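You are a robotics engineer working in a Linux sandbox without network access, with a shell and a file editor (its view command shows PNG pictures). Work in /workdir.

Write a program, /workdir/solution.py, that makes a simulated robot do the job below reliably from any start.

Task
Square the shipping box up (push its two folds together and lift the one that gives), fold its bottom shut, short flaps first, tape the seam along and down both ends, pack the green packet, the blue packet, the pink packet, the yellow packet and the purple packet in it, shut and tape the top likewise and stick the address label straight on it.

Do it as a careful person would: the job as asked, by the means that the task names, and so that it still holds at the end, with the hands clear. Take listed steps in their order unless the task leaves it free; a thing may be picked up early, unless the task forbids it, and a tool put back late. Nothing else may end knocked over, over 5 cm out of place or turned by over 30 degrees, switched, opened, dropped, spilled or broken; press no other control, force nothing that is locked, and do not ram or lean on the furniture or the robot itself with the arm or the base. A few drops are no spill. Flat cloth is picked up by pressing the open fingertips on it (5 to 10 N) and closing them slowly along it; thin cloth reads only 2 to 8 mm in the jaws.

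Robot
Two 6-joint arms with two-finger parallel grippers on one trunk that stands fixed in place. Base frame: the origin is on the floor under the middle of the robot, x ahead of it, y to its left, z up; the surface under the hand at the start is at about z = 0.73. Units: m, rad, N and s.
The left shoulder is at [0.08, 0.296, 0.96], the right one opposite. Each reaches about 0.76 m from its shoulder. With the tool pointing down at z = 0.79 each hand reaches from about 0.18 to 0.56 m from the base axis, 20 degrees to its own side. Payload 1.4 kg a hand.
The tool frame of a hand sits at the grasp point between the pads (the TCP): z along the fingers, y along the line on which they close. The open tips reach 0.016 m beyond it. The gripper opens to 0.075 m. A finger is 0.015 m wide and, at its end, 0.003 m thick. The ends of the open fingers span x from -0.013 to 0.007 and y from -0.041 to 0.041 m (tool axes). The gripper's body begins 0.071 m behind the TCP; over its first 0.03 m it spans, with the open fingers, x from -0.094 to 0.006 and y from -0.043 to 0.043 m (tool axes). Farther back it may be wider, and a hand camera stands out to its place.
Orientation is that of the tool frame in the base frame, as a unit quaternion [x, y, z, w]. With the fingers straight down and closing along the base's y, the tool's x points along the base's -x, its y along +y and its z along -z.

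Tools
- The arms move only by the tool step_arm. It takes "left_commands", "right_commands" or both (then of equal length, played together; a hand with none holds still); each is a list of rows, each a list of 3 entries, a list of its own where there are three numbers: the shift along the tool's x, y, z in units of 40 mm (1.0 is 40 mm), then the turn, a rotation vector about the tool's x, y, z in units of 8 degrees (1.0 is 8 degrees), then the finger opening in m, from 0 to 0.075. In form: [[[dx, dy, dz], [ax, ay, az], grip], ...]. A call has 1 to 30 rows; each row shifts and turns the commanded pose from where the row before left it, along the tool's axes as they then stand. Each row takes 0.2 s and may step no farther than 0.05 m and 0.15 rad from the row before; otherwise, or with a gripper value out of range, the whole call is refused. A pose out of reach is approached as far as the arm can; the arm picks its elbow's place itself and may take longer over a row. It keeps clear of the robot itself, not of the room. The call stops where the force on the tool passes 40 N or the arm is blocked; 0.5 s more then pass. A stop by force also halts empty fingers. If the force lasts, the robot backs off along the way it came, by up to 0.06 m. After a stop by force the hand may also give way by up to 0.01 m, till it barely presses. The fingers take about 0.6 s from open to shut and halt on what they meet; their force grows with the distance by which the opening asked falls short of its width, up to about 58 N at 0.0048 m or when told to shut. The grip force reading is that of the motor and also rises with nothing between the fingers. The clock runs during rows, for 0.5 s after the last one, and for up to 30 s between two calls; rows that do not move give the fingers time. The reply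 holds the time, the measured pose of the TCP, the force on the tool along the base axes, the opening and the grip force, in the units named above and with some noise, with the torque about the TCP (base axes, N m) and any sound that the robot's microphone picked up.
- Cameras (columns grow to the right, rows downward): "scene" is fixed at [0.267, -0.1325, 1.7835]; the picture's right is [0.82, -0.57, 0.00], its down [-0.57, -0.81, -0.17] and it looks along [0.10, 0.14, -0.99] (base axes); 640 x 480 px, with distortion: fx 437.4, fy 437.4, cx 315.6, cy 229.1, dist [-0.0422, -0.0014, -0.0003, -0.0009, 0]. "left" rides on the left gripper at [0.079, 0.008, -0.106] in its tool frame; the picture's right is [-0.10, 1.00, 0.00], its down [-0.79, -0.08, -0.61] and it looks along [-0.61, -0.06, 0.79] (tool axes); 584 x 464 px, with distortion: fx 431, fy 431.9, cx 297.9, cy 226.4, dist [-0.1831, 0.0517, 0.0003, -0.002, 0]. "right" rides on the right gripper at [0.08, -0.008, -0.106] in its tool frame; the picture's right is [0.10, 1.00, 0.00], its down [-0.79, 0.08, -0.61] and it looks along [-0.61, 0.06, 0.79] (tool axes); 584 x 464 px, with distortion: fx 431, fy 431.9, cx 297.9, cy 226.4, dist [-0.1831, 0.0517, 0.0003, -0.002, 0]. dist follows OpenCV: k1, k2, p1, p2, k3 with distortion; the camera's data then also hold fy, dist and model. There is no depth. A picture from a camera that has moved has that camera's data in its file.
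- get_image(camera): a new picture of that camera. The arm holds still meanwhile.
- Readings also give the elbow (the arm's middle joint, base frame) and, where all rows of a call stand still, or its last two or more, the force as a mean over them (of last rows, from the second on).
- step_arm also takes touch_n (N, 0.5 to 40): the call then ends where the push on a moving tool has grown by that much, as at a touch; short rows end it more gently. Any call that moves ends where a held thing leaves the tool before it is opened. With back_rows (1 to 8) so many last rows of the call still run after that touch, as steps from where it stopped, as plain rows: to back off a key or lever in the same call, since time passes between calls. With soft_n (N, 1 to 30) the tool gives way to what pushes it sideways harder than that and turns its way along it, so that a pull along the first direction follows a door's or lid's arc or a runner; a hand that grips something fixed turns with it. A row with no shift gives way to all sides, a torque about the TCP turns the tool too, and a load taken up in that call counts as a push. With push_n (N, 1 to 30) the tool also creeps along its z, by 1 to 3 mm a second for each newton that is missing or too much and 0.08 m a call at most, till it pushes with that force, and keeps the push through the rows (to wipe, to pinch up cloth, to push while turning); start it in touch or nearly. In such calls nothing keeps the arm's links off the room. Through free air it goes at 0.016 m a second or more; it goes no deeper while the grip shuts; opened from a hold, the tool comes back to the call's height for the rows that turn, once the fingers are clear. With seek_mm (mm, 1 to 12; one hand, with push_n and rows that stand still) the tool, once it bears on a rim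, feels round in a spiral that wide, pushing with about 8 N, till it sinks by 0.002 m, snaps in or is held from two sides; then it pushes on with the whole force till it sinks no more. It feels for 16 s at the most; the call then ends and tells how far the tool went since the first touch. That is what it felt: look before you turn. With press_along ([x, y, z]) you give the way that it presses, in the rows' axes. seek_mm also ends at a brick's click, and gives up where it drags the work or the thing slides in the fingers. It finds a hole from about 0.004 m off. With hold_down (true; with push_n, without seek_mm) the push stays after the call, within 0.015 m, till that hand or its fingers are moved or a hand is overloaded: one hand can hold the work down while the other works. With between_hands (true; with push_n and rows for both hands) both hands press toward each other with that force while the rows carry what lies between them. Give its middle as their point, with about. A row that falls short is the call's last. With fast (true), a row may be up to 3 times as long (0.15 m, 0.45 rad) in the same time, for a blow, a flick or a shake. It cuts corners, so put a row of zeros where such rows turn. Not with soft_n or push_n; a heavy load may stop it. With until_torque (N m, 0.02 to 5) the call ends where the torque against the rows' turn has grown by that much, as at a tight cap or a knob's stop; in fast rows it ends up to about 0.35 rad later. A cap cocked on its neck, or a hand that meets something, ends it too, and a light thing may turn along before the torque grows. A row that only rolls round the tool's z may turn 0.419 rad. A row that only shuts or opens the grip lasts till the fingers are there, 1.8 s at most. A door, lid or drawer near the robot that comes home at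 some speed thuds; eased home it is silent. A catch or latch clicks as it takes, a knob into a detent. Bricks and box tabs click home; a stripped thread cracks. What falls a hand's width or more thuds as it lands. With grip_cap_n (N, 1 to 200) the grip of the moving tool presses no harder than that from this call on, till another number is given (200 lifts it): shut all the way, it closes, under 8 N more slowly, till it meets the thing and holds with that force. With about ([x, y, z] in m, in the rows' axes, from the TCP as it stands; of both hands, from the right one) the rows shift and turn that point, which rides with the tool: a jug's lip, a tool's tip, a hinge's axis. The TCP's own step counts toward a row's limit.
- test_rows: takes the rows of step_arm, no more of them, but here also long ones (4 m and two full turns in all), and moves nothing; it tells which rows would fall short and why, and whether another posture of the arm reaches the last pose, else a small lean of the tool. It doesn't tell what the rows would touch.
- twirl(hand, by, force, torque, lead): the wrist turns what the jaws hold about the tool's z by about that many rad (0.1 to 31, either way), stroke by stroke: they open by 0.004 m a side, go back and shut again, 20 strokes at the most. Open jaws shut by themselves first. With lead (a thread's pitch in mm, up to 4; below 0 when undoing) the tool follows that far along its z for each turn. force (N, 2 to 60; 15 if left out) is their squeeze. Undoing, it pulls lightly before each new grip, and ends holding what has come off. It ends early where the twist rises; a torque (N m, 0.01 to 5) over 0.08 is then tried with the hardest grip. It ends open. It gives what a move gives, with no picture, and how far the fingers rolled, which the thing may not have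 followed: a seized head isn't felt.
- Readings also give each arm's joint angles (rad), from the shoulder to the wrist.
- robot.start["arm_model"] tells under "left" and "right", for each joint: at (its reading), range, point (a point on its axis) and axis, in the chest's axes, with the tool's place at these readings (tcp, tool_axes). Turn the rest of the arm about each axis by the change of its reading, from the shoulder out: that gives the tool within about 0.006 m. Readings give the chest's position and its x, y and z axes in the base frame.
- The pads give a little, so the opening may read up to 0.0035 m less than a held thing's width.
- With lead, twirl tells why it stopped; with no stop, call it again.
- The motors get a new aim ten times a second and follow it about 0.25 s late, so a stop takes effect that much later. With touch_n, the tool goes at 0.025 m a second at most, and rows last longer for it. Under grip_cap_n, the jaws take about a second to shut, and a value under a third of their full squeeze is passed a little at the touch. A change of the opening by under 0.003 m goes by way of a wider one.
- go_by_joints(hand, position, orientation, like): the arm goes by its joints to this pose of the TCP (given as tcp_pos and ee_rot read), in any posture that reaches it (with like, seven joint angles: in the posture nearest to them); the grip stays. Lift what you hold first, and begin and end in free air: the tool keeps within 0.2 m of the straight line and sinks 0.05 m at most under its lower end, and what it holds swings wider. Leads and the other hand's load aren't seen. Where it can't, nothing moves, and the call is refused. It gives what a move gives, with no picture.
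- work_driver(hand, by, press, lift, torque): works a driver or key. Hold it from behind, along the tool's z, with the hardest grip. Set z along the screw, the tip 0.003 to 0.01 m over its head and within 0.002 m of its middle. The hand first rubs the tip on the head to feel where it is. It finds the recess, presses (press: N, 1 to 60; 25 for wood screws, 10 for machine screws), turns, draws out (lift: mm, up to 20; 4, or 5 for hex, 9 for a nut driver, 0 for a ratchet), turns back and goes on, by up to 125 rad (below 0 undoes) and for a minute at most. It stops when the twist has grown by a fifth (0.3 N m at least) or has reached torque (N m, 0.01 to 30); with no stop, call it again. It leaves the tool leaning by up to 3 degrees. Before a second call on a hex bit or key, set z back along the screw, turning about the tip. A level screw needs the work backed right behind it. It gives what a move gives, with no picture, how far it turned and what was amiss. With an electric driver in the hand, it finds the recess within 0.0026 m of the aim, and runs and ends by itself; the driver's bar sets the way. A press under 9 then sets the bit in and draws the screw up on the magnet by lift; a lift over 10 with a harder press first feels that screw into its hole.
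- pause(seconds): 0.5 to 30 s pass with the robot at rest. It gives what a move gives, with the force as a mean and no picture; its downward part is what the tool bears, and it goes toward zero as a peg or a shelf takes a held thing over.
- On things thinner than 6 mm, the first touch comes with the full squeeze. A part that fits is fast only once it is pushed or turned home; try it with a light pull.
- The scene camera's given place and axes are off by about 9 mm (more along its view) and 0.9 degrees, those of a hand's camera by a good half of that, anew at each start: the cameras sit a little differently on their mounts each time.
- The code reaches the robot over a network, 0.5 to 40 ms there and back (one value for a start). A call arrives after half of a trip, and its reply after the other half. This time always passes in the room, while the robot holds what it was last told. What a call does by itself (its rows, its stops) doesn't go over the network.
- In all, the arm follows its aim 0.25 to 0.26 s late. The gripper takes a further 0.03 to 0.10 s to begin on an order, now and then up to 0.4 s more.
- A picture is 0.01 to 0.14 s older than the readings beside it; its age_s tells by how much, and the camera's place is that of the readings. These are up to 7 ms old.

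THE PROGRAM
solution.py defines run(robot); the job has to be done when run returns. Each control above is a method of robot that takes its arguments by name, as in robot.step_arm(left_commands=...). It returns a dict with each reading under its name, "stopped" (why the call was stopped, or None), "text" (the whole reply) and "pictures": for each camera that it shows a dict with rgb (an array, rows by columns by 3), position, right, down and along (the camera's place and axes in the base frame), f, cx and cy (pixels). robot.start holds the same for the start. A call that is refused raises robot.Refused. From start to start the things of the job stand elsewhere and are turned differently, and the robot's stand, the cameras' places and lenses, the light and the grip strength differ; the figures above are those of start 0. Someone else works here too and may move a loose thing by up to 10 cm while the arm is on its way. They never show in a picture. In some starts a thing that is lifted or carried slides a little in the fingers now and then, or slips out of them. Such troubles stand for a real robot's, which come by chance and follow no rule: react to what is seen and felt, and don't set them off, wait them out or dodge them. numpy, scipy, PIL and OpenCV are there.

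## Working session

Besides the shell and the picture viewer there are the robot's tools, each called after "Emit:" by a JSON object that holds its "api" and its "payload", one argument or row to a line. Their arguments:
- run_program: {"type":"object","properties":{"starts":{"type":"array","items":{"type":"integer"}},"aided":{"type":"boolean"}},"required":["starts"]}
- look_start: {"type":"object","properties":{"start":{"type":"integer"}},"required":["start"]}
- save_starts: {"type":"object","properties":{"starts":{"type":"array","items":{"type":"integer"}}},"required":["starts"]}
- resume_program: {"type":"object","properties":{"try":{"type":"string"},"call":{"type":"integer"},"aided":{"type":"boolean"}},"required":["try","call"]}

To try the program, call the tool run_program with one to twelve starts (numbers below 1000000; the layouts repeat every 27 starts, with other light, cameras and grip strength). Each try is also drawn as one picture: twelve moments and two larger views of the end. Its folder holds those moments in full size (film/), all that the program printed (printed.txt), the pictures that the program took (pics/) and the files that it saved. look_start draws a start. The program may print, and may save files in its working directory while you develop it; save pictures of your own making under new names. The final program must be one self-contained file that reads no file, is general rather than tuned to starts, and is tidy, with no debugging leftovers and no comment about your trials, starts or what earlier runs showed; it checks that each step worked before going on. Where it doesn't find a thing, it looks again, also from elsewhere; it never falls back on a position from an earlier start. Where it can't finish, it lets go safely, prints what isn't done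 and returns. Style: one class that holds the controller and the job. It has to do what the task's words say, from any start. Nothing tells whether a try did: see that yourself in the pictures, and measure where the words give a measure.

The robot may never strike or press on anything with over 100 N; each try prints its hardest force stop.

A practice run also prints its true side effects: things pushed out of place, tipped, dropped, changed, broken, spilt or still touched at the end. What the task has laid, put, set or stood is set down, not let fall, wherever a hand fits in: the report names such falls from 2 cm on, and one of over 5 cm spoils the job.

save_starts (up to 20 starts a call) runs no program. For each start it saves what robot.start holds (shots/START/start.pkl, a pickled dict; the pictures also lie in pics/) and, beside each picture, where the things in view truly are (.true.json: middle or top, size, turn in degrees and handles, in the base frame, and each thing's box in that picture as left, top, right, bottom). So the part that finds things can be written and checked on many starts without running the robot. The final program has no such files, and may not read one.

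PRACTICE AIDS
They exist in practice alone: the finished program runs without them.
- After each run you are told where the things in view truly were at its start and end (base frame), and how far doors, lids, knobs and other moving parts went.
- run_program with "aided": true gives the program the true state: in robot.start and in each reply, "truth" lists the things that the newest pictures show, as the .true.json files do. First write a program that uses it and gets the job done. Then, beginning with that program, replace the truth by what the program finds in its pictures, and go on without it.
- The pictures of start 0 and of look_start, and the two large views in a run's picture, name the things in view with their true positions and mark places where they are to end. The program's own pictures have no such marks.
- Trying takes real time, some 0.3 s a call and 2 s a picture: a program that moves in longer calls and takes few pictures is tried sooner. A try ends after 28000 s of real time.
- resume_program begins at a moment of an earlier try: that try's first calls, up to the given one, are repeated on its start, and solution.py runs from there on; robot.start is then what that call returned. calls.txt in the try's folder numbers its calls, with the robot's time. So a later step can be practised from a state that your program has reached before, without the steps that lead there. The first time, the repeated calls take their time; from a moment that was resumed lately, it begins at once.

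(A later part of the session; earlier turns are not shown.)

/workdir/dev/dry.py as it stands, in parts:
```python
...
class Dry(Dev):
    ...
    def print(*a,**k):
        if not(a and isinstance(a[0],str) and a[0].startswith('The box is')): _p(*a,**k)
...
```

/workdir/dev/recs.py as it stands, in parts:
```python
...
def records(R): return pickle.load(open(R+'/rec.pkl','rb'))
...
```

```bash
cd /workdir; cat dev/harness.py | head -120; cat dev/lg.sh; for s in 118 119; do echo == $s; grep -nE "SETBACK|STEP|APPROACH|PLACE|DRAG" runs/060_start$s/log.txt | cut -c1-220 | head -70; done
```

```text
# ======================= development harness =======================
import pickle, time, base64, zlib, traceback, copy, sys
np.set_printoptions(precision=3,suppress=True,linewidth=200)
DEV=[]; DRY=False
TN=dict(green='green packet',blue='blue packet',pink='pink packet',yellow='yellow packet',purple='purple packet',label='address label',gun='red tape gun')
WALLS=('left','right','front','back')
def plain(v):
    if isinstance(v,(Box,Way,Choice)): return (type(v).__name__,)+tuple(plain(x) for x in v)
    if isinstance(v,list): return [plain(x) for x in v]
    return copy.deepcopy(v)
def unplain(v):
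    if isinstance(v,tuple) and len(v) and isinstance(v[0],str) and v[0] in('Box','Way','Choice'): return globals()[v[0]](*[unplain(x) for x in v[1:]])
    if isinstance(v,list): return [unplain(x) for x in v]
    return v
def kabsch(A,B):
    a,b=A.mean(0),B.mean(0); U,_,Vt=np.linalg.svd((B-b).T@(A-a)); R=U@np.diag([1,1,np.linalg.det(U@Vt)])@Vt; return R,b-R@a
def fit_truth(T,last=None):
    sk=[t['now'] if k!='back wall' else 180-t['now'] for k,t in T.items() if k.endswith(' wall')]
    sk=np.mean(sk) if sk else last.skew
    fl=np.zeros((2,4)) if last is None else last.flaps.copy()
    for e,en in enumerate(('bottom','top')):
        for i,w in enumerate(WALLS):
            if f'{w} {en} flap' in T: fl[e,i]=T[f'{w} {en} flap']['now']
    P=BoxPacker.panels(Box(np.zeros(3),np.eye(3),sk,fl)); A=[];B=[]
    for i,w in enumerate(WALLS):
        k='shipping box' if w=='front' else w+' wall'
        if k in T: A.append(P[i][0]); B.append(T[k]['centre'])
        for e,en in enumerate(('bottom','top')):
            t=T.get(f'{w} {en} flap')
            if t: c,R,h=P[4+4*e+i]; A+=[c,c-R[:,1]*h[1]]; B+=[t['centre'],t['pivot']]
    R,t=kabsch(np.array(A),np.array(B))
    return Box(t,R,sk,fl)
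class Spy:
    def __init__(s,robot,dev): s.r=robot; s.start=robot.start; s.Refused=robot.Refused; s.dev=dev
    def __getattr__(s,name):
        def call(**kw):
            r=getattr(s.r,name)(**kw); s.dev.heard(name,kw,r); return r
        return call
class Dev(BoxPacker):
    SKIP=('robot','state','records','out','T','cpu','random')
    def __init__(s,robot,saved=None):
        DEV[:]=[s]; s.records=[]; s.out=open('log.txt','w'); s.T={}; s.calls=0; s.K=None; s.tbox=None; s.done=0; s.cpu=time.process_time(); s.summary=[]
        if saved and 'calls' in saved:
            s.robot=Spy(robot,s); s.random=np.random.default_rng(0); s.state=robot.start if 'left_tcp_pos' in robot.start else saved['state']
        else: BoxPacker.__init__(s,Spy(robot,s))
        s.__dict__.update({k:unplain(v) for k,v in (saved or {}).items() if k not in s.SKIP})
        s.resumed=s.done; s.done=0; s.see(robot.start); s.__dict__.setdefault('rim',-0.22)
    def snapshot(s,skip=()): return {k:plain(v) for k,v in s.__dict__.items() if k not in s.SKIP+skip}
    def see(s,r):
        for t in r.get('truth') or []: s.T[t['name'].replace('shipping box ','')]=dict(t,call=s.calls)
    def say(s,*a): print('#%d'%s.calls,*a,file=s.out,flush=True)
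    def heard(s,name,kw,r):
        s.calls+=1; s.see(r)
        s.records.append(dict(n=s.calls,name=name,kw=kw,reply={k:v for k,v in r.items() if k!='pictures'},snap=None if DRY else s.snapshot(('lens','cargo','way_back','summary'))))
        if 'left_tcp_pos' in r and name!='test_rows':
            s.state=r; o='%.1f'%r['clock']
            if DRY or kw.get('seconds')==0.5: return
            for h in HANDS:
                if h+'_commands' in kw or kw.get('hand')==h:
                    p,R=s.pose(h); g,G=s.target(h)
                    o+=' |%s %s e%s %.1fd F%s g%.1f/%.0f'%(h[0],p.round(3),((p-g)*1000).round(0),np.degrees(np.linalg.norm(turn_of(R@G.T))),s.effort(h).round(0),r[h+'_finger_gap']*1000,r[h+'_finger_force'])
            extra=[l for l in r['text'].split('\n') if not l.startswith(('clock','left_','right_','chest','left joints','right joints','stops so far'))]
            f=sys._getframe(2); names=[]
            while f and len(names)<2:
                if f.f_code.co_name not in('send','move','swing','move_both','fingers','call','wrapped','roll_tape','resync','cut_tape'): names.append(f.f_code.co_name)
                f=f.f_back
            s.say(' ',names[0],o,r['stopped'] or '',' '.join(extra))
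            if s.K and 'travel' not in names: s.truths(names[0])
    def look(s,name):
        v=BoxPacker.look(s,name)
        cv2.imwrite('v%04d_%s.png'%(s.calls,name),v['rgb'][:,:,::-1])
        s.records[-1]['view']={k:x for k,x in v.items() if k not in('rgb','clear')}; v['n']=s.calls
        return v
    def true_box(s):
        T={k:t for k,t in s.T.items() if t['call']==s.calls}
        if sum('flap' in k for k in T)<2: return None
        b=fit_truth(T,s.tbox); s.tbox=b; K,t=s.K
        return b._replace(centre=K.T@(b.centre-t),rot=K.T@b.rot)
    def true_thing(s,name):
        t=s.T.get(TN[name]); K,sh=s.K
        return t and t['call']==s.calls and (K.T@(np.array(t['centre'])-sh),t['yaw']-heading(K[:,0]),t['tilt'])
    def truths(s,where):
        b=s.true_box(); o=''
        if b:
            o='box %s d%s rot%s skew %.0f %s'%(b.centre.round(3),((b.centre-s.box.centre)*1000).round(0),np.degrees(turn_of(b.rot@s.box.rot.T)).round(0),b.skew,' '.join('%.0f'%a for a in b.flaps[s.upper_end()]))
        for h,n in s.holding.items():
            t=n and s.true_thing(n)
            if t and n=='gun':
                c,G=s.gun_pose(); o+=' gun slip %s'%((t[0]-c)@G*1000).round(0)
                if where=='tape_seam': o+=' roller %s'%(s.roller()*1000).round(0)
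            elif t: p,R=s.pose(h); o+=' %s in hand %s yaw %.0f tilt %.0f'%(n,((t[0]-p)@R*1000).round(0),t[1],t[2])
        if where in('set_down','shove','fetch','stick_label','take_stock'):
            for n in (*PACKETS,'label'):
                t=s.true_thing(n)
                if t and b and np.all(np.abs((t[0]-b.centre)@b.rot)[:2]<(0.13,0.1)) and (n=='label' or where!='stick_label'):
                    F=s.seam()[1]; o+=' %s%s %.0f/%.0f'%(n[:2],((t[0]-np.r_[b.centre[:2],FLOOR])@F*1000).round(0),(t[1]-heading(F[:,0])+90)%180-90,t[2])
        if o: s.say('      T',o)
    def mark(s,name):
        d=s.snapshot(); d['state']={k:v for k,v in s.state.items() if k!='pictures'}
        pickle.dump(d,open('ck_%s.pkl'%name,'wb'))
    def attempt(s,title,step):
        if s.done<s.resumed: s.done+=1; return True
        if s.done>=STOP: raise KeyboardInterrupt
        s.mark('%02d'%s.done); s.say('STEP',s.done,title,'t=%.0f cpu=%.0f'%(s.state['clock'],time.process_time()-s.cpu))
        def run():
            try: step()
            except Setback as e:
                s.say('SETBACK',e,' < '.join(f.name for f in traceback.extract_tb(e.__traceback__)[::-1] if f.name not in('wrapped','check','run')))
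                if DRY: raise KeyboardInterrupt
                raise
            except Exception:
                s.say('SETBACK CRASH',traceback.format_exc())
                if DRY: raise KeyboardInterrupt
                raise
        ok=BoxPacker.attempt(s,title,run); s.done+=1
        if not DRY: pickle.dump(s.records,open('rec.pkl','wb'))
        return ok
    def get_bearings(s):
        BoxPacker.get_bearings(s)
#!/bin/bash
# lg.sh run start from to [grep -v pattern]
awk -v a=$3 -v b=$4 '{n=substr($1,2)+0; if(n>=a&&n<=b)print}' /workdir/runs/$1_start$2/log.txt | grep -v "seen 0.0" | grep -vE "${5:-@@}" | sed -E 's/\[ +/[/g; s/\. / /g; s/\.\]/]/g; s/ +/ /g; s/0\.([0-9]{2,3})/.\1/g' | cut -c1-${W:-210}
== 118
1:#0 STEP 0 finding the things t=0 cpu=0
39:#58 STEP 1 squaring the box t=71 cpu=26
42:#59 APPROACH take_gun gun left 1.00 [ 23.89   0.52   0.03 -25.54]
60:#72 APPROACH slide_flat box left 1.00 [-0.03 -0.04 15.    0.    0.  ] right 1.00 [-0.03 -0.28 15.   20.    0.  ]
75:#82 APPROACH open_box box left 1.50  right 1.50 
105:#95 APPROACH open_box box left 1.50  right 1.50 
141:#104 APPROACH carry_box box right 1.00 [ 0.  0. 20.] left 1.00 [106.12 -30.63 -42.  ]
180:#123 STEP 2 sealing the bottom t=277 cpu=68
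184:#124 APPROACH fold_short box right 1.00 [177.26   8.38  55.58  41.4   22.38  -4.61  -6.56   2.77] left 1.00 [165.42  16.55  48.95  36.71  22.39 -14.78 -11.76  -5.11]
190:#127 SETBACK not where it was: box confirm < approach < approach < fold_short < seal
215:#143 APPROACH fold_short box right 1.00 [186.34   1.7   59.25  36.35  25.73  27.14  11.85   3.94] left 1.00 [151.84  19.89  46.91  47.7   17.58 -14.09  -6.61  -9.6 ]
237:#153 APPROACH steer box right 1.00 [ -0.06 -40.51]
261:#163 APPROACH fold_long box right 0.79 [ 0.08 52.42 43.56 63.43 24.17] left 0.78 [127.42 -30.7   40.72  41.08   5.38 -34.81  39.51  22.94]
282:#175 APPROACH take_gun gun left 0.85 
298:#188 SETBACK stopped in row 7 (left hand): the arm was blocked; the commanded pose is now the measured one heed_stop < send < move < tape_seam < seal
323:#205 APPROACH take_gun gun left 0.93 
338:#217 SETBACK stopped in row 7 (left hand): the arm was blocked; the commanded pose is now the measured one heed_stop < send < move < tape_seam < seal
364:#235 APPROACH take_gun gun left 0.79 
380:#248 SETBACK stopped in row 7 (left hand): the arm was blocked; the commanded pose is now the measured one heed_stop < send < move < tape_seam < seal
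405:#263 APPROACH carry_box box right 1.00 [ 55.03 -25.83  29.26] left 1.00 [-35.47  17.22  14.73]
418:#270 APPROACH fold_long box right 0.83 [ 0.08 53.69 45.34 87.13 15.72] left 0.78 [112.18 -16.55  50.78  41.79 -14.04 -37.66  35.78   1.26]
438:#282 APPROACH take_gun gun left 0.60 
454:#295 SETBACK stopped in row 7 (left hand): the arm was blocked; the commanded pose is now the measured one heed_stop < send < move < tape_seam < seal
479:#312 APPROACH take_gun gun left 1.00 [ 27.39   0.53   0.01 -34.75]
501:#325 APPROACH take_gun gun left 1.50 
517:#337 SETBACK stopped in row 7 (left hand): the arm was blocked; the commanded pose is now the measured one heed_stop < send < move < tape_seam < seal
542:#354 APPROACH take_gun gun left 1.50 
559:#367 SETBACK stopped in row 7 (left hand): the arm was blocked; the commanded pose is now the measured one heed_stop < send < move < tape_seam < seal
583:#381 STEP 3 putting the gun back t=979 cpu=255
586:#382 APPROACH take_gun gun left 1.00 [20.]
611:#398 STEP 4 clearing the hands t=1005 cpu=261
== 119
1:#0 STEP 0 finding the things t=0 cpu=0
39:#58 STEP 1 squaring the box t=73 cpu=24
42:#59 APPROACH take_gun gun left 1.00 [ 20.     0.48   0.   -30.  ]
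65:#72 APPROACH slide_flat box left 1.00 [-0.03 -0.04 15.    0.    0.  ] right 1.00 [-0.03 -0.28 15.   20.    0.  ]
80:#82 APPROACH open_box box left 1.50  right 1.41 
110:#95 APPROACH carry_box box right 1.00 [65.39  7.22 26.55] left 1.00 [100.05 -42.   -40.05]
123:#102 STEP 2 sealing the bottom t=211 cpu=44
126:#103 APPROACH fold_short box right 1.00 [176.78   2.04  51.56  51.26  23.53  -0.28 -11.3   -4.65] left 1.00 [146.45  40.    40.86  22.88  23.57 -39.8  -12.65   0.74]
146:#114 APPROACH steer box right 1.00 [ -0.04 -56.06]
167:#124 APPROACH fold_long box right 0.79 [ 0.08 51.38 43.11 65.96 16.27] left 0.79 [122.62 -27.78  48.85  60.    20.98  11.45  20.52 -15.53]
186:#135 APPROACH take_gun gun left 1.50 
233:#166 STEP 3 laying the tape gun down t=413 cpu=114
244:#174 STEP 4 turning the box over t=437 cpu=115
248:#175 APPROACH carry_box box left 1.00 [-33.6  -10.21  17.87] right 1.00 [-24.11  28.28  20.1 ]
266:#182 APPROACH carry_box box right 1.00 [ 94.82 -21.19  34.84] left 0.91 [-47.59 -42.   -42.  ]
279:#189 STEP 5 packing the green packet t=498 cpu=140
283:#190 APPROACH steer box left 1.00 [0.01 8.77]
306:#201 PLACE green left held 0 0.52 [ 3.054 -0.638 -0.613  0.002  0.01  34.256 14.975 10.732 -0.037 -0.007]
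307:#201 PLACE green right held 0 0.48 [ 3.938  5.469  2.171  0.008  0.004 28.029 -2.86  -7.537  0.006  0.021]
308:#201 PLACE green left held -4 0.56 [ 2.038  1.304  4.116  0.     0.001 13.817 32.047 11.011  0.022  0.019]
309:#201 APPROACH grasp green left 0.93 [-4.27  0.4  -5.19]
347:#219 STEP 6 packing the blue packet t=571 cpu=160
352:#220 PLACE blue left held 0 0.84 [ 1.104 24.812  0.329 -0.     0.005 42.969  0.179  5.45  -0.019  0.013]
353:#220 PLACE blue right held 0 0.48 [  4.211 -24.344  -0.601   0.      0.002  39.605  40.     -0.561   0.013   0.031]
354:#220 PLACE blue left held 23 0.84 [  0.3   -25.423  -0.418  -0.      0.006  -0.717 -11.379  -7.47    0.024   0.004]
355:#220 APPROACH grasp blue left 0.84 [22.95 18.    0.25]
390:#238 STEP 7 packing the pink packet t=613 cpu=171
393:#239 PLACE pink left held 0 0.89 [ 0.868 -5.6   -1.517  0.     0.013 -3.806 -7.03  -0.249 -0.009  0.008]
394:#239 PLACE pink right held 0 0.68 [ 3.432 -8.364 -5.942 -0.002  0.011 43.067  2.898 -2.486 -0.007 -0.017]
395:#239 APPROACH drag pink left 1.21 [  -0.     -0.   -100.45  -16.59   27.53   19.94]
410:#248 DRAGGED pink [0.651 0.057] [0.545 0.092]
411:#248 PLACE pink left held 0 0.89 [ -1.226  -7.267  -1.261  -0.      0.005 -39.797 -17.804   3.86   -0.034   0.004]
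412:#248 APPROACH grasp pink left 0.96 [ 0.24 -2.75  2.91]
447:#265 STEP 8 packing the yellow packet t=676 cpu=189
450:#266 PLACE yellow left held 0 0.64 [ -0.101   6.421   0.815   0.003   0.014   4.123 -25.858  -8.892   0.014   0.001]
451:#266 PLACE yellow right held 0 0.70 [ 0.864 -0.839  3.345  0.002  0.014 34.204 38.877  3.412 -0.008 -0.037]
452:#266 PLACE yellow right held -29 0.53 [-12.189   4.176   0.204  -0.004   0.011  -9.29   32.286  -2.473  -0.042  -0.008]
453:#266 APPROACH grasp yellow right 0.80 [-29.05 -17.73   2.38]
478:#282 STEP 9 packing the purple packet t=717 cpu=202
481:#283 PLACE purple left held 0 -0.09 [ 16.653  -7.307   0.483   0.005   0.002   2.191 -14.498  -0.255  -0.029  -0.038]
482:#283 PLACE purple right held 0 0.32 [-12.414   5.164  -2.622   0.      0.007  -0.397 -29.331   6.874   0.034  -0.03 ]
483:#283 PLACE purple right held 0 0.46 [  0.005  -3.37   -5.771  -0.      0.014 -25.833 -35.346   8.68   -0.      0.035]
484:#283 APPROACH grasp purple right 1.00 [0. 0. 0.]
510:#299 STEP 10 sealing the top t=757 cpu=213
513:#300 APPROACH fold_short box right 1.00 [187.54 -13.72  58.78  38.87  25.2   -8.36   0.05  -1.59] left 1.00 [156.08  13.35  55.43  48.56  17.8   -7.32  -4.22  -8.9 ]
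520:#304 SETBACK stopped in row 10 (right hand): the force on the tool passed its limit at 42 N (the readings are from after the stop); the commanded pose is now the measured one heed_stop < send < move < fold_short < se
535:#312 APPROACH fold_short box right 1.00 [164.01   3.79  56.59  43.43  23.05  -0.21   0.01 -10.19] left 1.00 [151.66  15.08  53.72  52.46  17.34 -24.32 -21.4   -8.41]
541:#316 SETBACK stopped in row 10 (right hand): the force on the tool passed its limit at 40 N (the readings are from after the stop); the commanded pose is now the measured one heed_stop < send < move < fold_short < se
556:#324 APPROACH fold_short box right 1.00 [210.   -26.5   41.87  59.24  25.21  36.99   1.67  -3.69] left 1.00 [134.15  40.    55.23  15.27  21.18 -32.63 -11.49  -4.96]
562:#328 SETBACK stopped in row 15 (right hand): the force on the tool passed its limit at 43 N (the readings are from after the stop); the commanded pose is now the measured one heed_stop < send < move < fold_short < se
577:#336 APPROACH fold_short box right 1.00 [168.46  14.39  60.85  40.39  24.53  10.54  -0.37  10.22] left 1.00 [131.99  26.38  49.39  50.49  19.13 -36.46  -9.56  -7.72]
583:#340 SETBACK stopped in row 11 (right hand): the force on the tool passed its limit at 40 N (the readings are from after the stop); the commanded pose is now the measured one heed_stop < send < move < fold_short < se
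598:#348 APPROACH fold_short box right 1.00 [175.8   -4.07  54.29  46.35  24.4   -1.28   5.11  -2.37] left 1.00 [152.87  25.74  40.    30.48  22.46 -12.85  -6.26 -11.45]
604:#352 SETBACK stopped in row 11 (right hand): the force on the tool passed its limit at 40 N (the readings are from after the stop); the commanded pose is now the measured one heed_stop < send < move < fold_short < se
618:#360 APPROACH fold_short box right 1.00 [165.48   9.13  40.    60.    27.74  -4.35   4.11  -0.57] left 1.00 [136.12  34.64  50.35  18.94  15.37 -45.    -7.21  -5.8 ]
624:#364 SETBACK stopped in row 17 (right hand): the force on the tool passed its limit at 40 N (the readings are from after the stop); the commanded pose is now the measured one heed_stop < send < move < fold_short < se
639:#372 APPROACH fold_short box right 1.00 [146.23  40.    54.16  54.68  25.48 -18.91 -14.87  -1.22] left 1.00 [135.37  29.23  40.    30.67  17.5  -45.   -15.63  -6.83]
646:#376 SETBACK stopped in row 16 (right hand): the force on the tool passed its limit at 40 N (the readings are from after the stop); the commanded pose is now the measured one heed_stop < send < move < fold_short < se
658:#383 STEP 11 putting the gun back t=955 cpu=241
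663:#385 APPROACH take_gun gun left 1.00 [20.]
689:#401 STEP 12 clearing the hands t=988 cpu=248
```

```bash
cd /workdir; W=260 dev/lg.sh 060 118 163 190; cat src/65_tape.py
```

```text
#163 see box 1 0.0 SURE merit 1.92 seen 1.00 off [-0 -1 0] err [-1 -2 0] rot[0 -0 0] skew 90/92
#163 see box 1 0.0 no merit .32 seen 1.00 off [-2 3 0] err [-29 69 0] rot[0 -0 57] skew 90/92
#163 see box 1 0.0 no merit 1.25 seen 1.00 off [15 -28 0] err [-3 -0 0] rot[0 -0 3] skew 90/92
#163 see box 1 .01 SURE merit 1.93 seen 1.00 off [-0 -1 0] err [-1 -2 0] rot[0 -0 0] skew 90/92
#163 see box 1 .01 no merit .60 seen 1.00 off [-6 -33 0] err [-33 32 0] rot[0 -0 59] skew 90/92
#163 see box 1 .01 SURE merit 1.64 seen 1.00 off [17 -31 0] err [-1 -2 0] rot[0 -0 0] skew 90/92
#163 T box [.399 .07 .866] d[1 2 -0] rot[-0 0 -0] skew 92 92 84 1 -1
#163 APPROACH fold_long box right .79 [.08 52.42 43.56 63.43 24.17] left .78 [127.42 -30.7 4.72 41.08 5.38 -34.81 39.51 22.94]
#164 travel 426.1 |r [.525 -.003 .995] e[-0 -1 1] 0.3d F[-0 1 -0] g0.0/40 
#165 travel 428.4 |l [.401 .211 .992] e[1 1 -5] 0.7d F[-1 0 0] g0.0/39 
#166 see box 1 0.0 SURE merit 1.91 seen 1.00 off [0 0 0] err [-0 -2 0] rot[0 -0 0] skew 90/92
#166 see box 1 .01 SURE merit 1.91 seen 1.00 off [0 0 0] err [-0 -2 0] rot[0 -0 0] skew 90/92
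#167 fold_long 434.0 |l [.447 .151 .976] e[2 3 -2] 1.0d F[3 -6 -2] g0.0/40 |r [.484 .061 .972] e[-2 -3 -3] 0.9d F[-3 7 -3] g0.0/39 
#167 T box [.398 .078 .866] d[-1 10 -0] rot[0 -0 -2] skew 90 92 87 52 44
#167 bend left 46
#167 bend right 46
#168 fold_long 436.8 |l [.463 .136 .931] e[3 3 2] 1.6d F[-1 -1 -6] g0.0/39 |r [.468 .089 .932] e[-7 6 1] 1.0d F[-0 -1 -6] g0.0/39 
#168 T box [.398 .078 .866] d[-1 10 -0] rot[-0 -0 -2] skew 90 92 90 90 90
#168 bend left 86
#168 bend right 87
#169 fold_long 440.0 |r [.448 .088 .931] e[1 1 1] 0.8d F[0 -0 -12] g55.4/0 
#169 T box [.398 .078 .866] d[-1 10 -0] rot[-0 -0 -2] skew 90 92 90 90 90
#170 back_off 441.9 |l [.461 .153 .958] e[-1 2 1] 0.4d F[-1 -0 -0] g0.0/39 
#170 T box [.398 .078 .866] d[-1 10 -0] rot[-0 -0 -2] skew 90 92 90 90 90
#171 travel 453.3 |l [.158 .116 1.203] e[-2 2 -2] 0.6d F[10 -9 2] g0.0/39 
#172 travel 458.2 |l [.191 .133 1.074] e[-0 -0 -1] 0.9d F[2 0 -1] g0.0/40 
#175 see box 2 0.0 SURE merit 2.06 seen .53 off [-1 8 0] err [0 -2 0] rot[0 0 0] skew 90/90
#175 VEER 0 room 1.38
#175 APPROACH take_gun gun left .85 
#176 travel 474.0 |l [.329 .31 .967] e[2 1 -1] 0.7d F[-0 -0 1] g49.6/0 
#177 travel 478.5 |l [.467 .643 .824] e[0 2 -0] 1.0d F[-1 -1 0] g49.6/0 
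#180 see gun 2 0.0 SURE merit 2.14 seen .83 off [-0 -0 0] err [3 -0 0] 1
#180 see box 1 0.0 SURE merit 2.02 seen .54 off [0 -1 0] err [0 -3 0] rot[0 0 -0] skew 90/90
#181 take_gun 482.3 |l [.464 .641 .754] e[-3 -0 -1] 0.3d F[-0 -1 -1] g49.6/0 
#181 T box [.398 .078 .866] d[-0 2 -0] rot[-0 -0 -1] skew 90 92 90 90 90
#182 take_gun 484.0 |l [.464 .64 .753] e[-3 -1 -2] 0.2d F[-0 -1 -0] g21.6/51 
#182 T box [.398 .078 .866] d[-0 2 -0] rot[-0 -0 -1] skew 90 92 90 90 90
#183 take_gun 485.8 |l [.461 .639 .804] e[-4 -3 -8] 1.3d F[-0 0 0] g21.6/51 
#183 T box [.398 .078 .866] d[-0 2 -0] rot[-0 -0 -1] skew 90 92 90 90 90 gun slip [-4 1 -2]
#184 travel 498.6 |l [.359 .134 1.158] e[2 2 6] 1.2d F[1 -1 -1] g21.6/51 
#185 travel 500.5 |l [.243 -.015 1.16 ] e[3 3 -7] 1.7d F[-0 -1 -1] g21.6/51 
#187 SIGHT shift 3.7 turned -0.9 true piv 0.5 roller off [-1 2 6]
#188 tape_seam 504.6 |l [.238 -.01 1.053] e[-4 10 -30] 6.5d F[3 -5 1] g21.6/51 stopped in row 7 (left hand): the arm was blocked; the commanded pose is now the measured one stopped in row 7 (left hand): the arm was blocked; the commanded pose is now the measur
#188 T box [.398 .078 .866] d[0 2 -0] rot[0 -0 -1] skew 90 92 89 84 83 gun slip [-1 2 4] roller [-148 33 -58]
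#188 SETBACK stopped in row 7 (left hand): the arm was blocked; the commanded pose is now the measured one heed_stop < send < move < tape_seam < seal
#188 RECOVER True True
#189 recover 506.2 |l [.237 -.008 1.046] e[-1 2 -8] 1.3d F[-0 1 -0] g21.6/51 
#189 T box [.398 .078 .866] d[0 2 -0] rot[0 -0 -1] skew 90 92 89 84 82 gun slip [-1 1 3]
#190 back_off 507.5 |l [.227 .013 1.056] e[-0 4 -18] 3.0d F[-2 3 1] g21.6/51 
#190 T box [.398 .078 .866] d[0 2 -0] rot[0 -0 -1] skew 90 92 89 84 82 gun slip [-0 3 4]

    # ---------------------------------------------------------------- taping

    def roller_way(self, along, height, tilt, normal=0.0, force=0.0):
        """The gun, nose down and tilted, with its roller on a point of the box; the surface's normal is turned from upright."""
        middle, frame = self.seam()
        outward = frame @ about(Y, normal) @ Z
        rot = frame @ about(Z, self.veer * np.clip(along / END, 0, 1)) @ about(Y, -tilt) @ np.column_stack([-Z, -X, Y])
        return self.gun_way(middle + frame @ [along, 0, height] + outward * ROLLER_RADIUS, rot, ROLLER, -outward * force)

    def tape_route(self):
        """The gun's poses from the near wall over the top to the far wall, the cut and the way back."""
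        tail = TAILS[self.upper_end()]
        return [self.roller_way(*place) for place in (
            (-END - 0.014, 0.05, 0, -90), (-END - 0.014, -tail, 0, -90), (-END, -tail, 0, -90, WALL_PRESS), (-END, 0.014, 0, -90),
            *((along, 0, tilt, 0, TOP_PRESS) for along, tilt in ((0.03 - END, 0), (-0.06, 0), (0, -10), (0.06, -25), (0.085, LAST_TILT))),
            (END + 0.018, 0.01, LAST_TILT), (END, -tail, LAST_TILT, 90, WALL_PRESS),
            (END + 0.02, -tail, CUT_TILT, 90), (END + 0.02, 0.015, CUT_TILT, 90))]

    def tape_room(self):
        """How much room the gun and its arm would have to tape the box where it stands."""
        with self.supposing(self.with_flaps([*SHORT, *LONG], 90), True):
            route = self.tape_route()
            return self.rate("left", route, [self.blocks()] * len(route))[0]

    def plan_beside(self, part, make, low, high, scenes, **search):
        """The right hand's best route to a hold beside a part of the gun's track; it has to seem free to the robot as well."""
        with self.supposing(self.box, True):
            track = self.tape_route()[part]
            sweep = np.vstack([self.body("left", self.inverse("left", *way[:2]), 0.022) for way in track])
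            aimed = np.vstack([self.as_aimed("left", way, 0.022) for way in track])

        def judge(floor, *values):
            score, route, path = self.rate("right", make(*values), scenes, [None] * (len(scenes) - 1) + [sweep], floor)
            if score > floor:
                holding = self.as_aimed("right", self.bear_down("right", route[-1], HOLD_PRESS), route[-1].opening)
                score = min(score, 1.3 * self.room(holding, scenes[-1], aimed)[1])
            return score, route, path

        return self.best_of(judge, low, high, **search)

    def plan_hold(self):
        """A way for the right hand to hold the box down while the gun passes."""
        middle, frame = self.seam()

        def route(along, *angles):
            return [self.astride(middle + frame @ [along, -0.062, height], *angles) for height in (0.025, 0.002)]

        return self.plan_beside(slice(5, None), route, [-0.04, 40, 30], [0.03, 110, 70],
                                [self.blocks(self.with_flaps([*SHORT, *LONG], 90))] * 2, first=[-0.03, 85, 35])

    def roller(self):
        """Where the roller's axle is, along the seam, across it and above it."""
        (middle, frame), (centre, rot) = self.seam(), self.gun_pose()
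        return (centre + rot @ ROLLER - middle) @ frame

    def roll_tape(self, speed, *places):
        """Roll through places on the box. Returns what was heard: tape rips off the roll, and a strip ends with a snap."""
        self.sounds = []
        self.move(speed, left=[self.roller_way(*place) for place in places])
        return self.sounds

    def cut_tape(self, tail):
        """Tilt the blade into the tape till it snaps; the jolt may stop the arm. Returns what was heard."""
        heard = []
        for tilt in (CUT_TILT, CUT_TILT + 5, CUT_TILT + 10):
            with suppress(Setback):
                self.roll_tape(0.04, (END, -tail, tilt, 90, 2.0))
            heard += self.sounds
            if "snap" in heard:
                return heard
        raise Setback("the tape isn't cut")

    def tape_seam(self):
        """Roll the tape up the near wall, along the seam and down the far wall, and cut it. The right hand holds the box.

        Under pressure the roller would jump at the box's edges and leave gaps, so it is lifted round them.
        """
        self.travel("left", self.posture("left", *self.tape_route()[0][:2]), speed=0.15)
        self.sight_gun(0.0)
        self.check(self.find_veer() > 0.15, "the gun has slid in the jaws")
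        tail, hold = TAILS[self.upper_end()], self.plan_hold()
        self.move(0.08, left=[self.tape_route()[0], self.roller_way(-END - 0.014, 0.025 - tail, 0, -90)])
        near = self.roll_tape(0.03, (-END - 0.014, -tail, 0, -90), (-END, -tail, 0, -90), *[(-END, -tail, 0, -90, WALL_PRESS)] * 4,
                              (-END, -0.017, 0, -90, WALL_PRESS))
        wall = self.roller()[0] + ROLLER_RADIUS
        top = self.roll_tape(0.05, (wall, -0.017, 0, -90), (wall - 0.002, 0.014, 0, -90), (wall + 0.014, 0.002, 0))
        top += self.roll_tape(0.04, (wall + 0.014, 0, 0), (wall + 0.014, 0, 0, 0, TOP_PRESS))
        self.check(self.roller()[2] > -0.005, "the roller didn't get onto the box")
        with suppress(Halted):  # the robot may stop the gun short of its other arm
            self.roll_tape(0.05, (-0.06, 0, 0, 0, TOP_PRESS))
        top += self.sounds
        self.check("rip" in top, "the tape doesn't take")
        self.springy, self.hold_down = False, None
        self.resync()
        self.sight_gun(0.007)
        top += self.roll_tape(0.05, (max(self.roller()[0], -0.06) if self.push["left"].any() else self.roller()[0], 0, 0, 0, TOP_PRESS))
        level = self.roller()[2] - ROLLER_RADIUS
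        place, tool = self.target("right")
        self.move(0.12, right=[Way(place, tool), Way(place + Z * 0.02, tool), hold.route[0], self.bear_down("right", hold.route[1], HOLD_PRESS)])
        top += self.roll_tape(0.05, (0, 0, -10, 0, TOP_PRESS), (0.06, 0, -25, 0, TOP_PRESS), (0.085, 0, LAST_TILT, 0, TOP_PRESS))
        last = END - 0.012 - (self.roller()[0] - 0.085)
        top += self.roll_tape(0.03, (last, 0, LAST_TILT, 0, TOP_PRESS))
        far = self.roll_tape(0.05, (last, level, LAST_TILT), (END + 0.018, level, LAST_TILT), (END + 0.004, level - 0.014, LAST_TILT, 90))
        far += self.roll_tape(0.04, (END, level - 0.014, LAST_TILT, 90), (END, level - 0.014, LAST_TILT, 90, WALL_PRESS))
        self.check(self.roller()[2] < level + 0.005, "the roller didn't get over the far edge")
        far += self.roll_tape(0.03, (END, -tail, LAST_TILT, 90, WALL_PRESS))
        cut = self.cut_tape(tail)
        self.move(0.08, left=self.tape_route()[-2:])
        self.move(0.12, right=hold.route[::-1])
        self.check("rip" in near and "rip" in far + cut and top.count("rip") >= 6 and "snap" not in top + far, "the tape has a gap")
        self.check(self.sight_gun(0.007) < 0.02, "the tape has run off the seam")

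    def ready_gun(self):
        self.stow_gun(self.box.centre[1] + 0.32)
        self.check(self.ready_grasp().score > 0.2, "the gun doesn't lie ready")

    def find_veer(self):
        """Let the gun veer as far as its reach needs. Returns the room that it then has."""
        rooms = {}
        for self.veer in (0, 3, 6, 9):
            rooms[self.veer] = min(self.tape_room(), 0.8)
        self.veer = max(rooms, key=rooms.get)
        return rooms[self.veer]

    def aim_tape(self):
        """See where the box has got to under the hand that holds it, and that the gun can follow its seam."""
        views = self.peek("left", self.seam()[0] + Z * 0.005, 0.3)
        self.check(self.follow("box", views + [self.look("scene")], 0.0)[0] > 0.25, "the box isn't in sight")
        if self.find_veer() < 0.3:
            self.hold_down = None
            raise Setback("the seam is out of the gun's reach")

    def seal(self):
        """Shut the long flaps of the upper end over the short ones and tape them."""
        if not self.hold_down:
            self.veer = 0
            self.fold_short()
            choices = self.bring_box([0.3, 0.03, 15], [0.47, 0.22, 50], ((0.37, 0.06, 29), (0.425, 0.08, 32))[self.upper_end()],
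                                     lambda: min(self.tape_room(), self.label_room() if self.upper_end() else np.inf),
                                     lambda: dict(self.plan_long(), hold=self.plan_hold()))
            self.ready_gun()
            self.fold_long({hand: choices[hand] for hand in ("right", "left")})
        self.aim_tape()
        self.ready_gun()
        self.take_gun(self.ready_grasp())
        self.tape_seam()
```

```bash
cd /workdir; W=260 dev/lg.sh 060 119 296 306; ls runs/060_start119 | tr '\n' ' ' | cut -c1-1500
```

```text
#296 fetch 750.3 |r [.289 .095 1 ] e[-1 -1 -2] 0.5d F[0 0 0] g57.6/0 
#296 T box [.337 .101 .782] d[3 3 0] rot[-0 0 1] skew 92 0 0 4 1 gr[-5 60 15] 1/3 bl[-12 -59 14] 1/3 pi[-5 1 10] -3/3 ye[-3 36 45] -89/14 pu[6 -34 52] 80/19
#297 travel 757.2 |r [.258 -.398 1.068] e[-2 0 -2] 0.5d F[-0 -0 0] g57.6/0 
#298 see box 1 0.0 SURE merit 2.13 seen 1.00 off [0 1 0] err [-3 -3 -0] rot[-0 -0 -1] skew 90/92
#298 see purple 1 0.0 SURE merit 1.68 seen .81 off [-3 12 0] err [0 2 -10] -0
#298 see purple 1 .01 SURE merit 1.97 seen .82 off [-3 12 0] err [-0 2 -10] -3
#298 T box [.337 .101 .782] d[3 3 0] rot[0 0 1] skew 92 0 0 4 1 gr[-5 59 15] 1/3 bl[-12 -59 14] 1/3 pi[-6 1 10] -3/3 ye[-3 36 45] -89/14 pu[6 -34 52] 80/19
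#299 STEP 10 sealing the top t=757 cpu=213
#300 see box 1 0.0 SURE merit 2.17 seen 1.00 off [-0 -0 0] err [-4 -3 -0] rot[-0 -0 -1] skew 90/92
#300 T box [.337 .101 .782] d[4 3 0] rot[0 0 1] skew 92 0 0 4 1 gr[-5 59 15] 1/3 bl[-12 -59 14] 1/3 pi[-6 1 10] -3/3 ye[-3 36 45] -89/14 pu[6 -34 52] 80/19
#300 APPROACH fold_short box right 1.00 [187.54 -13.72 58.78 38.87 25.2 -8.36 .05 -1.59] left 1.00 [156.08 13.35 55.43 48.56 17.8 -7.32 -4.22 -8.9 ]
#301 travel 763.0 |r [.311 -.062 .902] e[-2 -2 -1] 0.3d F[0 1 -1] g0.0/43 
#302 travel 767.0 |l [.353 .259 .905] e[-1 3 1] 1.3d F[-0 -0 -0] g0.1/42 
#303 see box 1 0.0 SURE merit 1.96 seen .97 off [-0 0 0] err [-4 -2 -0] rot[-0 -0 -1] skew 90/92
#303 see box 1 .01 SURE merit 1.96 seen .97 off [-0 0 0] err [-4 -2 -0] rot[-0 -0 -1] skew 90/92
#304 fold_short 770.4 |l [.35 .237 .897] e[7 54 106] 27.4d F[19 -69 -176] g0.1/42 |r [.311 -.035 .901] e[-11 -47 110] 27.3d F[16 61 -113] g0.0/0 stopped in row 10 (right hand): the force on the tool passed its limit at 42 N (the readings are from after the sto
#304 T box [.337 .102 .782] d[3 4 0] rot[0 0 -2] skew 92 1 2 4 1
#304 SETBACK stopped in row 10 (right hand): the force on the tool passed its limit at 42 N (the readings are from after the stop); the commanded pose is now the measured one heed_stop < send < move < fold_short < seal
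#304 RECOVER True False
#305 recover 772.1 |l [.352 .238 .898] e[2 1 1] 0.7d F[-0 -1 -2] g19.8/0 |r [.313 -.037 0.9 ] e[2 -2 -2] 0.6d F[-1 0 -1] g20.1/0 
#305 T box [.333 0.1 .782] d[-0 2 0] rot[0 0 -3] skew 92 2 2 4 1
#306 back_off 773.5 |l [.351 .25 .931] e[2 -1 2] 1.8d F[0 -0 -4] g19.9/0 
#306 T box [.333 0.1 .782] d[-0 2 0] rot[0 0 -3] skew 92 2 1 4 1
calls.txt ck_00.pkl ck_01.pkl ck_02.pkl ck_03.pkl ck_04.pkl ck_05.pkl ck_06.pkl ck_07.pkl ck_08.pkl ck_09.pkl ck_10.pkl ck_11.pkl ck_12.pkl ck_end.pkl film film.png log.txt pics printed.txt rec.pkl solution.py v0002_scene.png v0005_left.png v0008_left.png v0011_left.png v0014_left.png v0017_left.png v0020_left.png v0023_left.png v0026_left.png v0029_left.png v0033_right.png v0036_right.png v0039_right.png v0042_right.png v0045_right.png v0048_right.png v0051_right.png v0054_right.png v0057_right.png v0059_scene.png v0061_scene.png v0063_left.png v0075_scene.png v0079_scene.png v0082_scene.png v0085_scene.png v0094_scene.png v0098_scene.png v0102_scene.png v0103_scene.png v0107_scene.png v0111_scene.png v0114_scene.png v0116_scene.png v0122_scene.png v0124_scene.png v0127_scene.png v0134_left.png v0135_scene.png v0137_scene.png v0139_left.png v0146_left.png v0153_left.png v0166_left.png v0175_scene.png v0178_scene.png v0182_scene.png v0185_scene.png v0189_scene.png v0190_scene.png v0192_scene.png v0198_scene.png v0201_scene.png v0203_scene.png v0205_left.png v0218_scene.png v0219_scene.png v0220_scene.png v0222_scene.png v0224_left.png v0237_scene.png v0238_scene.png v0239_scene.png v0241_scene.png v0243_left.png v0246_scene.png v0248_scene.png v0250_scene.png v0252_left.png v0264_scene.png v0265_scene.png v0266_scene.png v0268_scene.png v0270_right.png v0281_scene.png v0282_scene.png v0283_scene.png v0285_scene.png v0287_right.png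 v0298_scene.png v0299_scene.png v0300_scene.p
```

```bash
cd /workdir; cat dev/recs.py | head -50; ls runs/060_start118 | grep -E "v01[6-9]" | tr '\n' ' '; cat > /tmp/a.py <<'E'
exec(open('dev/recs.py').read())
R='runs/060_start118'
rec=records(R)
for r in rec:
    if r['n'] in (184,185,186,187,188,189,190,217,248):
        print(r['n'],r['name'],{k:(len(v) if isinstance(v,list) else v) for k,v in r['kw'].items()})
        print(r['reply']['text'][:1200])
E
python3 /tmp/a.py
```

```text
import sys,glob,pickle,os
os.environ['OMP_NUM_THREADS']=os.environ['OPENBLAS_NUM_THREADS']='1'
exec(compile(''.join(open(f).read() for f in sorted(glob.glob('/workdir/src/*.py')))+open('/workdir/dev/harness.py').read(),'sol','exec'))
DRY=True
class Stub:
    Refused=ValueError
    start=pickle.load(open('/workdir/shots/0/start.pkl','rb'))
def records(R): return pickle.load(open(R+'/rec.pkl','rb'))
def at(R,n,rec=None):
    "a Dev as it stood after call n of a run"
    rec=[r for r in rec or records(R) if r['n']<=n]; cwd=os.getcwd(); os.chdir('/tmp'); d=Dev(Stub()); os.chdir(cwd); d.out=sys.stdout
    S=pickle.load(open(R+'/ck_end.pkl','rb')); S.update(rec[-1]['snap'])
    d.__dict__.update({k:unplain(v) for k,v in S.items() if k not in d.SKIP}); d.state=[x for x in rec if 'left_tcp_pos' in x['reply']][-1]['reply']
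    d.cargo={h:np.zeros((0,5)) for h in HANDS}
    if d.holding['left']=='gun': d.hold_gun(*d.gun_hold)
    for r in rec[-3:]: d.calls=r['n']; d.see(r['reply'])
    return d
def view(R,n,d,rec=None):
    r=[r for r in rec or records(R) if r['n']==n][0]; v=dict(r['view']); v['rgb']=np.ascontiguousarray(cv2.imread('%s/v%04d_%s.png'%(R,n,v['name']))[:,:,::-1]); v['clear']=d.clear_of_robot(v); return v
def show_fit(b,name,view,blocks,hiders,s=2,reach=0.005,pad=25):
    pts,dirs=b.edge_points(blocks); i,sd,off,w=b.find_edges(name,view,pts,dirs,stack(blocks),stack(hiders),reach)
    im=(255*(view['rgb']/255)**0.7).astype('u1'); im[view['clear']==0]//=2; im=cv2.resize(im,None,fx=s,fy=s,interpolation=cv2.INTER_CUBIC)
    for p,q,ww in zip(b.project(view,pts[i]),b.project(view,pts[i]+sd*off[:,None]),w):
        cv2.circle(im,tuple(((p+.5)*s).astype(int)),1,(0,0,255),-1); cv2.circle(im,tuple(((q+.5)*s).astype(int)),2,(255,int(255*ww),0),-1)
    P=b.project(view,pts); P=P[(P>-90).all(1)]
    if len(P):
        lo=np.maximum((P.min(0)-pad)*s,0).astype(int); hi=((P.max(0)+pad)*s).astype(int); im=im[lo[1]:hi[1],lo[0]:hi[0]]
    return im[:,:,::-1]
def sheet(ims,h=300,f='/workdir/v/m.png'):
    ims=[cv2.resize(i,None,fx=h/i.shape[0],fy=h/i.shape[0]) for i in ims if i.size]; cv2.imwrite(f,np.hstack(ims))
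v0161_scene.png v0163_scene.png v0166_scene.png v0174_left.png v0175_scene.png v0178_scene.png v0180_left.png v0187_left.png 184 step_arm {'left_commands': 30}
clock: 498.6
left_tcp_pos: [0.3693, 0.1172, 1.1773]
left_ee_rot: [0.103, 0.852, -0.208, 0.468]
left_ft_force: [4.5, -1.4, 1.9]
left_moment: [0.1, -0.1, 0.06]
left_finger_gap: 0.0216
left_finger_force: 51.2
left_joint angles: [0.476, -0.293, 0.0, 1.63, 0.73, 1.517, 0.269]
left_elbow: [0.0074, 0.3258, 1.2121]
right_tcp_pos: [0.4605, 0.0726, 0.9288]
right_ee_rot: [-0.585, 0.711, 0.261, 0.29]
right_ft_force: [2.2, 1.4, 11.2]
right_moment: [0.12, -0.01, 0.07]
right_finger_gap: 0.0554
right_finger_force: 0.0
right_joint angles: [0.632, 0.689, 0.0, 1.232, 0.592, 1.037, -0.567]
right_elbow: [0.2132, -0.1892, 1.1659]
left joints allow a turn about the tool's z of: [2.269, -1.745]
chest position: [-0.0, -0.0, 0.9601]
chest axes: [[1.0, 0.0, 0.0001], [0.0, 1.0, 0.0], [-0.0001, 0.0, 1.0]]
185 step_arm {'left_commands': 7}
clock: 500.5
left_tcp_pos: [0.2383, -0.0242, 1.1875]
left_ee_rot: [0.362, 0.634, -0.364, 0.578]
left_ft_force: [1.3, -2.3, -0.1]
left_moment: [0.11, 0.05, 0.05]
left_finger_gap: 0.0216
left_finger_force: 51.4
left_joint angles: [1.049, -0.525, 0.0, 2.103, 0.058, 1.541, 0.042]
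left_elbow: [0.0023, 0.3956, 1.1878]
right_tcp_pos: [0.4605, 0.0726, 0.9287]
right_ee_rot: [-0.585, 0.712, 0.26, 0.29]
right_ft_force: [1.8, 0.0, 11.3]
right_moment: [0.13, 0.0, 0.05]
right_finger_gap: 0.0554
right_finger_force: 0.1
right_joint angles: [0.632, 0.689, 0.0, 1.232, 0.592, 1.037, -0.567]
right_elbow: [0.2132, -0.1892, 1.1659]
left joints allow a turn about the tool's z of: [1.92, -1.92]
chest position: [-0.0, -0.0, 0.9601]
chest axes: [[1.0, 0.0, 0.0001], [0.0, 1.0, 0.0], [-0.0001, 0.0, 1.0]]
186 pause {'seconds': 0.5}
clock: 501.5
left_tcp_pos: [0.2381, -0.0243, 1.1874]
left_ee_rot: [0.362, 0.634, -0.364, 0.578]
left_ft_force: [1.8, -1.3, -0.4]
left_mean force: [1.94, -2.17, -1.01]
left_moment: [0.03, -0.02, 0.06]
left_finger_gap: 0.0216
left_finger_force: 51.2
left_joint angles: [1.049, -0.525, 0.0, 2.103, 0.058, 1.541, 0.042]
left_elbow: [0.0023, 0.3956, 1.1878]
right_tcp_pos: [0.4605, 0.0726, 0.9287]
right_ee_rot: [-0.585, 0.712, 0.26, 0.29]
right_ft_force: [1.4, 0.9, 10.6]
right_mean force: [1.74, 0.61, 10.68]
right_moment: [0.12, 0.0, 0.05]
right_finger_gap: 0.0554
right_finger_force: 0.0
right_joint angles: [0.632, 0.689, 0.0, 1.232, 0.592, 1.037, -0.567]
right_elbow: [0.2132, -0.1892, 1.1659]
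chest position: [-0.0, -0.0, 0.9601]
chest axes: [[1.0, 0.0, 0.0001], [0.0, 1.0, 0.0], [-0.0001, 0.0, 1.0]]
187 get_image {'camera': 'left'}
taken
188 step_arm {'left_commands': 7}
clock: 504.6
left_tcp_pos: [0.2343, -0.0224, 1.079]
left_ee_rot: [0.383, 0.662, -0.345, 0.544]
left_ft_force: [0.4, -0.3, -1.2]
left_moment: [-0.16, -0.08, -0.02]
left_finger_gap: 0.0216
left_finger_force: 51.3
left_joint angles: [1.058, -0.532, 0.0, 2.44, -0.168, 1.539, 0.035]
left_elbow: [0.0037, 0.3986, 1.1851]
right_tcp_pos: [0.4659, 0.0809, 0.94]
right_ee_rot: [-0.586, 0.696, 0.271, 0.314]
right_ft_force: [-0.3, -0.7, 1.4]
right_moment: [0.06, -0.02, -0.02]
right_finger_gap: 0.0554
right_finger_force: 0.0
right_joint angles: [0.63, 0.682, 0.0, 1.229, 0.545, 1.009, -0.565]
right_elbow: [0.2113, -0.1902, 1.1646]
left joints allow a turn about the tool's z of: [2.094, -1.92]
chest position: [0.0001, -0.0, 0.9601]
chest axes: [[1.0, 0.0, 0.0], [0.0, 1.0, 0.0], [0.0, 0.0, 1.0]]
stops so far: 1
stopped in row 7 (left hand): the arm was blocked; the commanded pose is now the measured one
189 step_arm {'left_commands': 5, 'grip_cap_n': 200}
clock: 506.2
left_tcp_pos: [0.2333, -0.0214, 1.0712]
left_ee_rot: [0.388, 0.668, -0.34, 0.537]
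left_ft_force: [0.1, 0.4, -0.6]
left_moment: [-0.07, -0.1, -0.04]
left_finger_gap: 0.0216
left_finger_force: 50.9
left_joint angles: [1.058, -0.529, 0.0, 2.449, -0.157, 1.538, 0.033]
left_elbow: [0.0049, 0.3979, 1.1893]
right_tcp_pos: [0.466, 0.0809, 0.9404]
right_ee_rot: [-0.587, 0.695, 0.271, 0.314]
right_ft_force: [-1.4, -0.1, 1.4]
right_moment: [0.08, -0.09, 0.0]
right_finger_gap: 0.0553
right_finger_force: 0.1
right_joint angles: [0.63, 0.682, 0.0, 1.229, 0.545, 1.011, -0.565]
right_elbow: [0.2113, -0.1902, 1.1646]
left joints allow a turn about the tool's z of: [2.094, -1.92]
chest position: [0.0001, -0.0, 0.9601]
chest axes: [[1.0, 0.0, 0.0], [0.0, 1.0, 0.0], [0.0, 0.0, 1.0]]
stops so far: 1
190 step_arm {'left_commands': 4}
clock: 507.5
left_tcp_pos: [0.2245, -0.0005, 1.0808]
left_ee_rot: [0.393, 0.675, -0.331, 0.529]
left_ft_force: [-0.9, -1.6, -8.7]
left_moment: [-0.2, -0.16, 0.1]
left_finger_gap: 0.0216
left_finger_force: 50.6
left_joint angles: [1.047, -0.623, 0.0, 2.424, -0.007, 1.531, 0.023]
left_elbow: [-0.0074, 0.4167, 1.1754]
right_tcp_pos: [0.466, 0.0809, 0.9405]
right_ee_rot: [-0.587, 0.695, 0.271, 0.314]
right_ft_force: [-0.9, -0.5, 1.6]
right_moment: [0.12, -0.06, 0.04]
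right_finger_gap: 0.0553
right_finger_force: 0.1
right_joint angles: [0.63, 0.682, 0.0, 1.229, 0.545, 1.011, -0.565]
right_elbow: [0.2113, -0.1902, 1.1646]
left joints allow a turn about the tool's z of: [2.094, -1.92]
chest position: [0.0001, -0.0, 0.9601]
chest axes: [[1.0, 0.0, 0.0001], [0.0, 1.0, 0.0], [-0.0001, 0.0, 1.0]]
stops so far: 1
217 step_arm {'left_commands': 7}
clock: 564.6
left_tcp_pos: [0.2334, -0.0247, 1.0802]
left_ee_rot: [0.39, 0.661, -0.35, 0.538]
left_ft_force: [0.3, -0.3, -1.8]
left_moment: [-0.14, -0.12, -0.02]
left_finger_gap: 0.0221
left_finger_force: 51.2
left_joint angles: [1.052, -0.522, 0.0, 2.423, -0.15, 1.515, 0.033]
left_elbow: [0.0053, 0.398, 1.1867]
right_tcp_pos: [0.4673, 0.0829, 0.9402]
right_ee_rot: [-0.584, 0.698, 0.27, 0.315]
right_ft_force: [-0.9, -0.1, 2.2]
right_moment: [0.09, -0.04, -0.03]
right_finger_gap: 0.0552
right_finger_force: 0.1
right_joint angles: [0.634, 0.688, 0.0, 1.218, 0.545, 1.018, -0.557]
right_elbow: [0.2092, -0.1897, 1.1649]
left joints allow a turn about the tool's z of: [2.094, -1.92]
chest position: [0.0001, -0.0, 0.9601]
chest axes: [[1.0, 0.0, 0.0], [0.0, 1.0, 0.0], [0.0, 0.0, 1.0]]
stops so far: 2
stopped in row 7 (left hand): the arm was blocked; the commanded pose is now the measured one
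248 step_arm {'left_commands': 7}
clock: 641.0
left_tcp_pos: [0.2326, -0.0239, 1.0785]
left_ee_rot: [0.389, 0.662, -0.348, 0.538]
left_ft_force: [-0.5, -0.1, -1.5]
left_moment: [-0.19, -0.09, 0.0]
left_finger_gap: 0.0216
left_finger_force: 51.2
left_joint angles: [1.056, -0.525, 0.0, 2.429, -0.154, 1.525, 0.033]
left_elbow: [0.0053, 0.3969, 1.1886]
right_tcp_pos: [0.468, 0.081, 0.9402]
right_ee_rot: [-0.583, 0.698, 0.27, 0.315]
right_ft_force: [0.1, -0.3, 2.2]
right_moment: [0.05, -0.04, 0.0]
right_finger_gap: 0.0555
right_finger_force: 0.1
right_joint angles: [0.628, 0.688, 0.0, 1.22, 0.546, 1.014, -0.56]
right_elbow: [0.2131, -0.1902, 1.1622]
left joints allow a turn about the tool's z of: [2.094, -1.92]
chest position: [0.0001, -0.0, 0.9601]
chest axes: [[1.0, 0.0, 0.0], [0.0, 1.0, 0.0], [0.0, 0.0, 1.0]]
stops so far: 3
stopped in row 7 (left hand): the arm was blocked; the commanded pose is now the measured one
```

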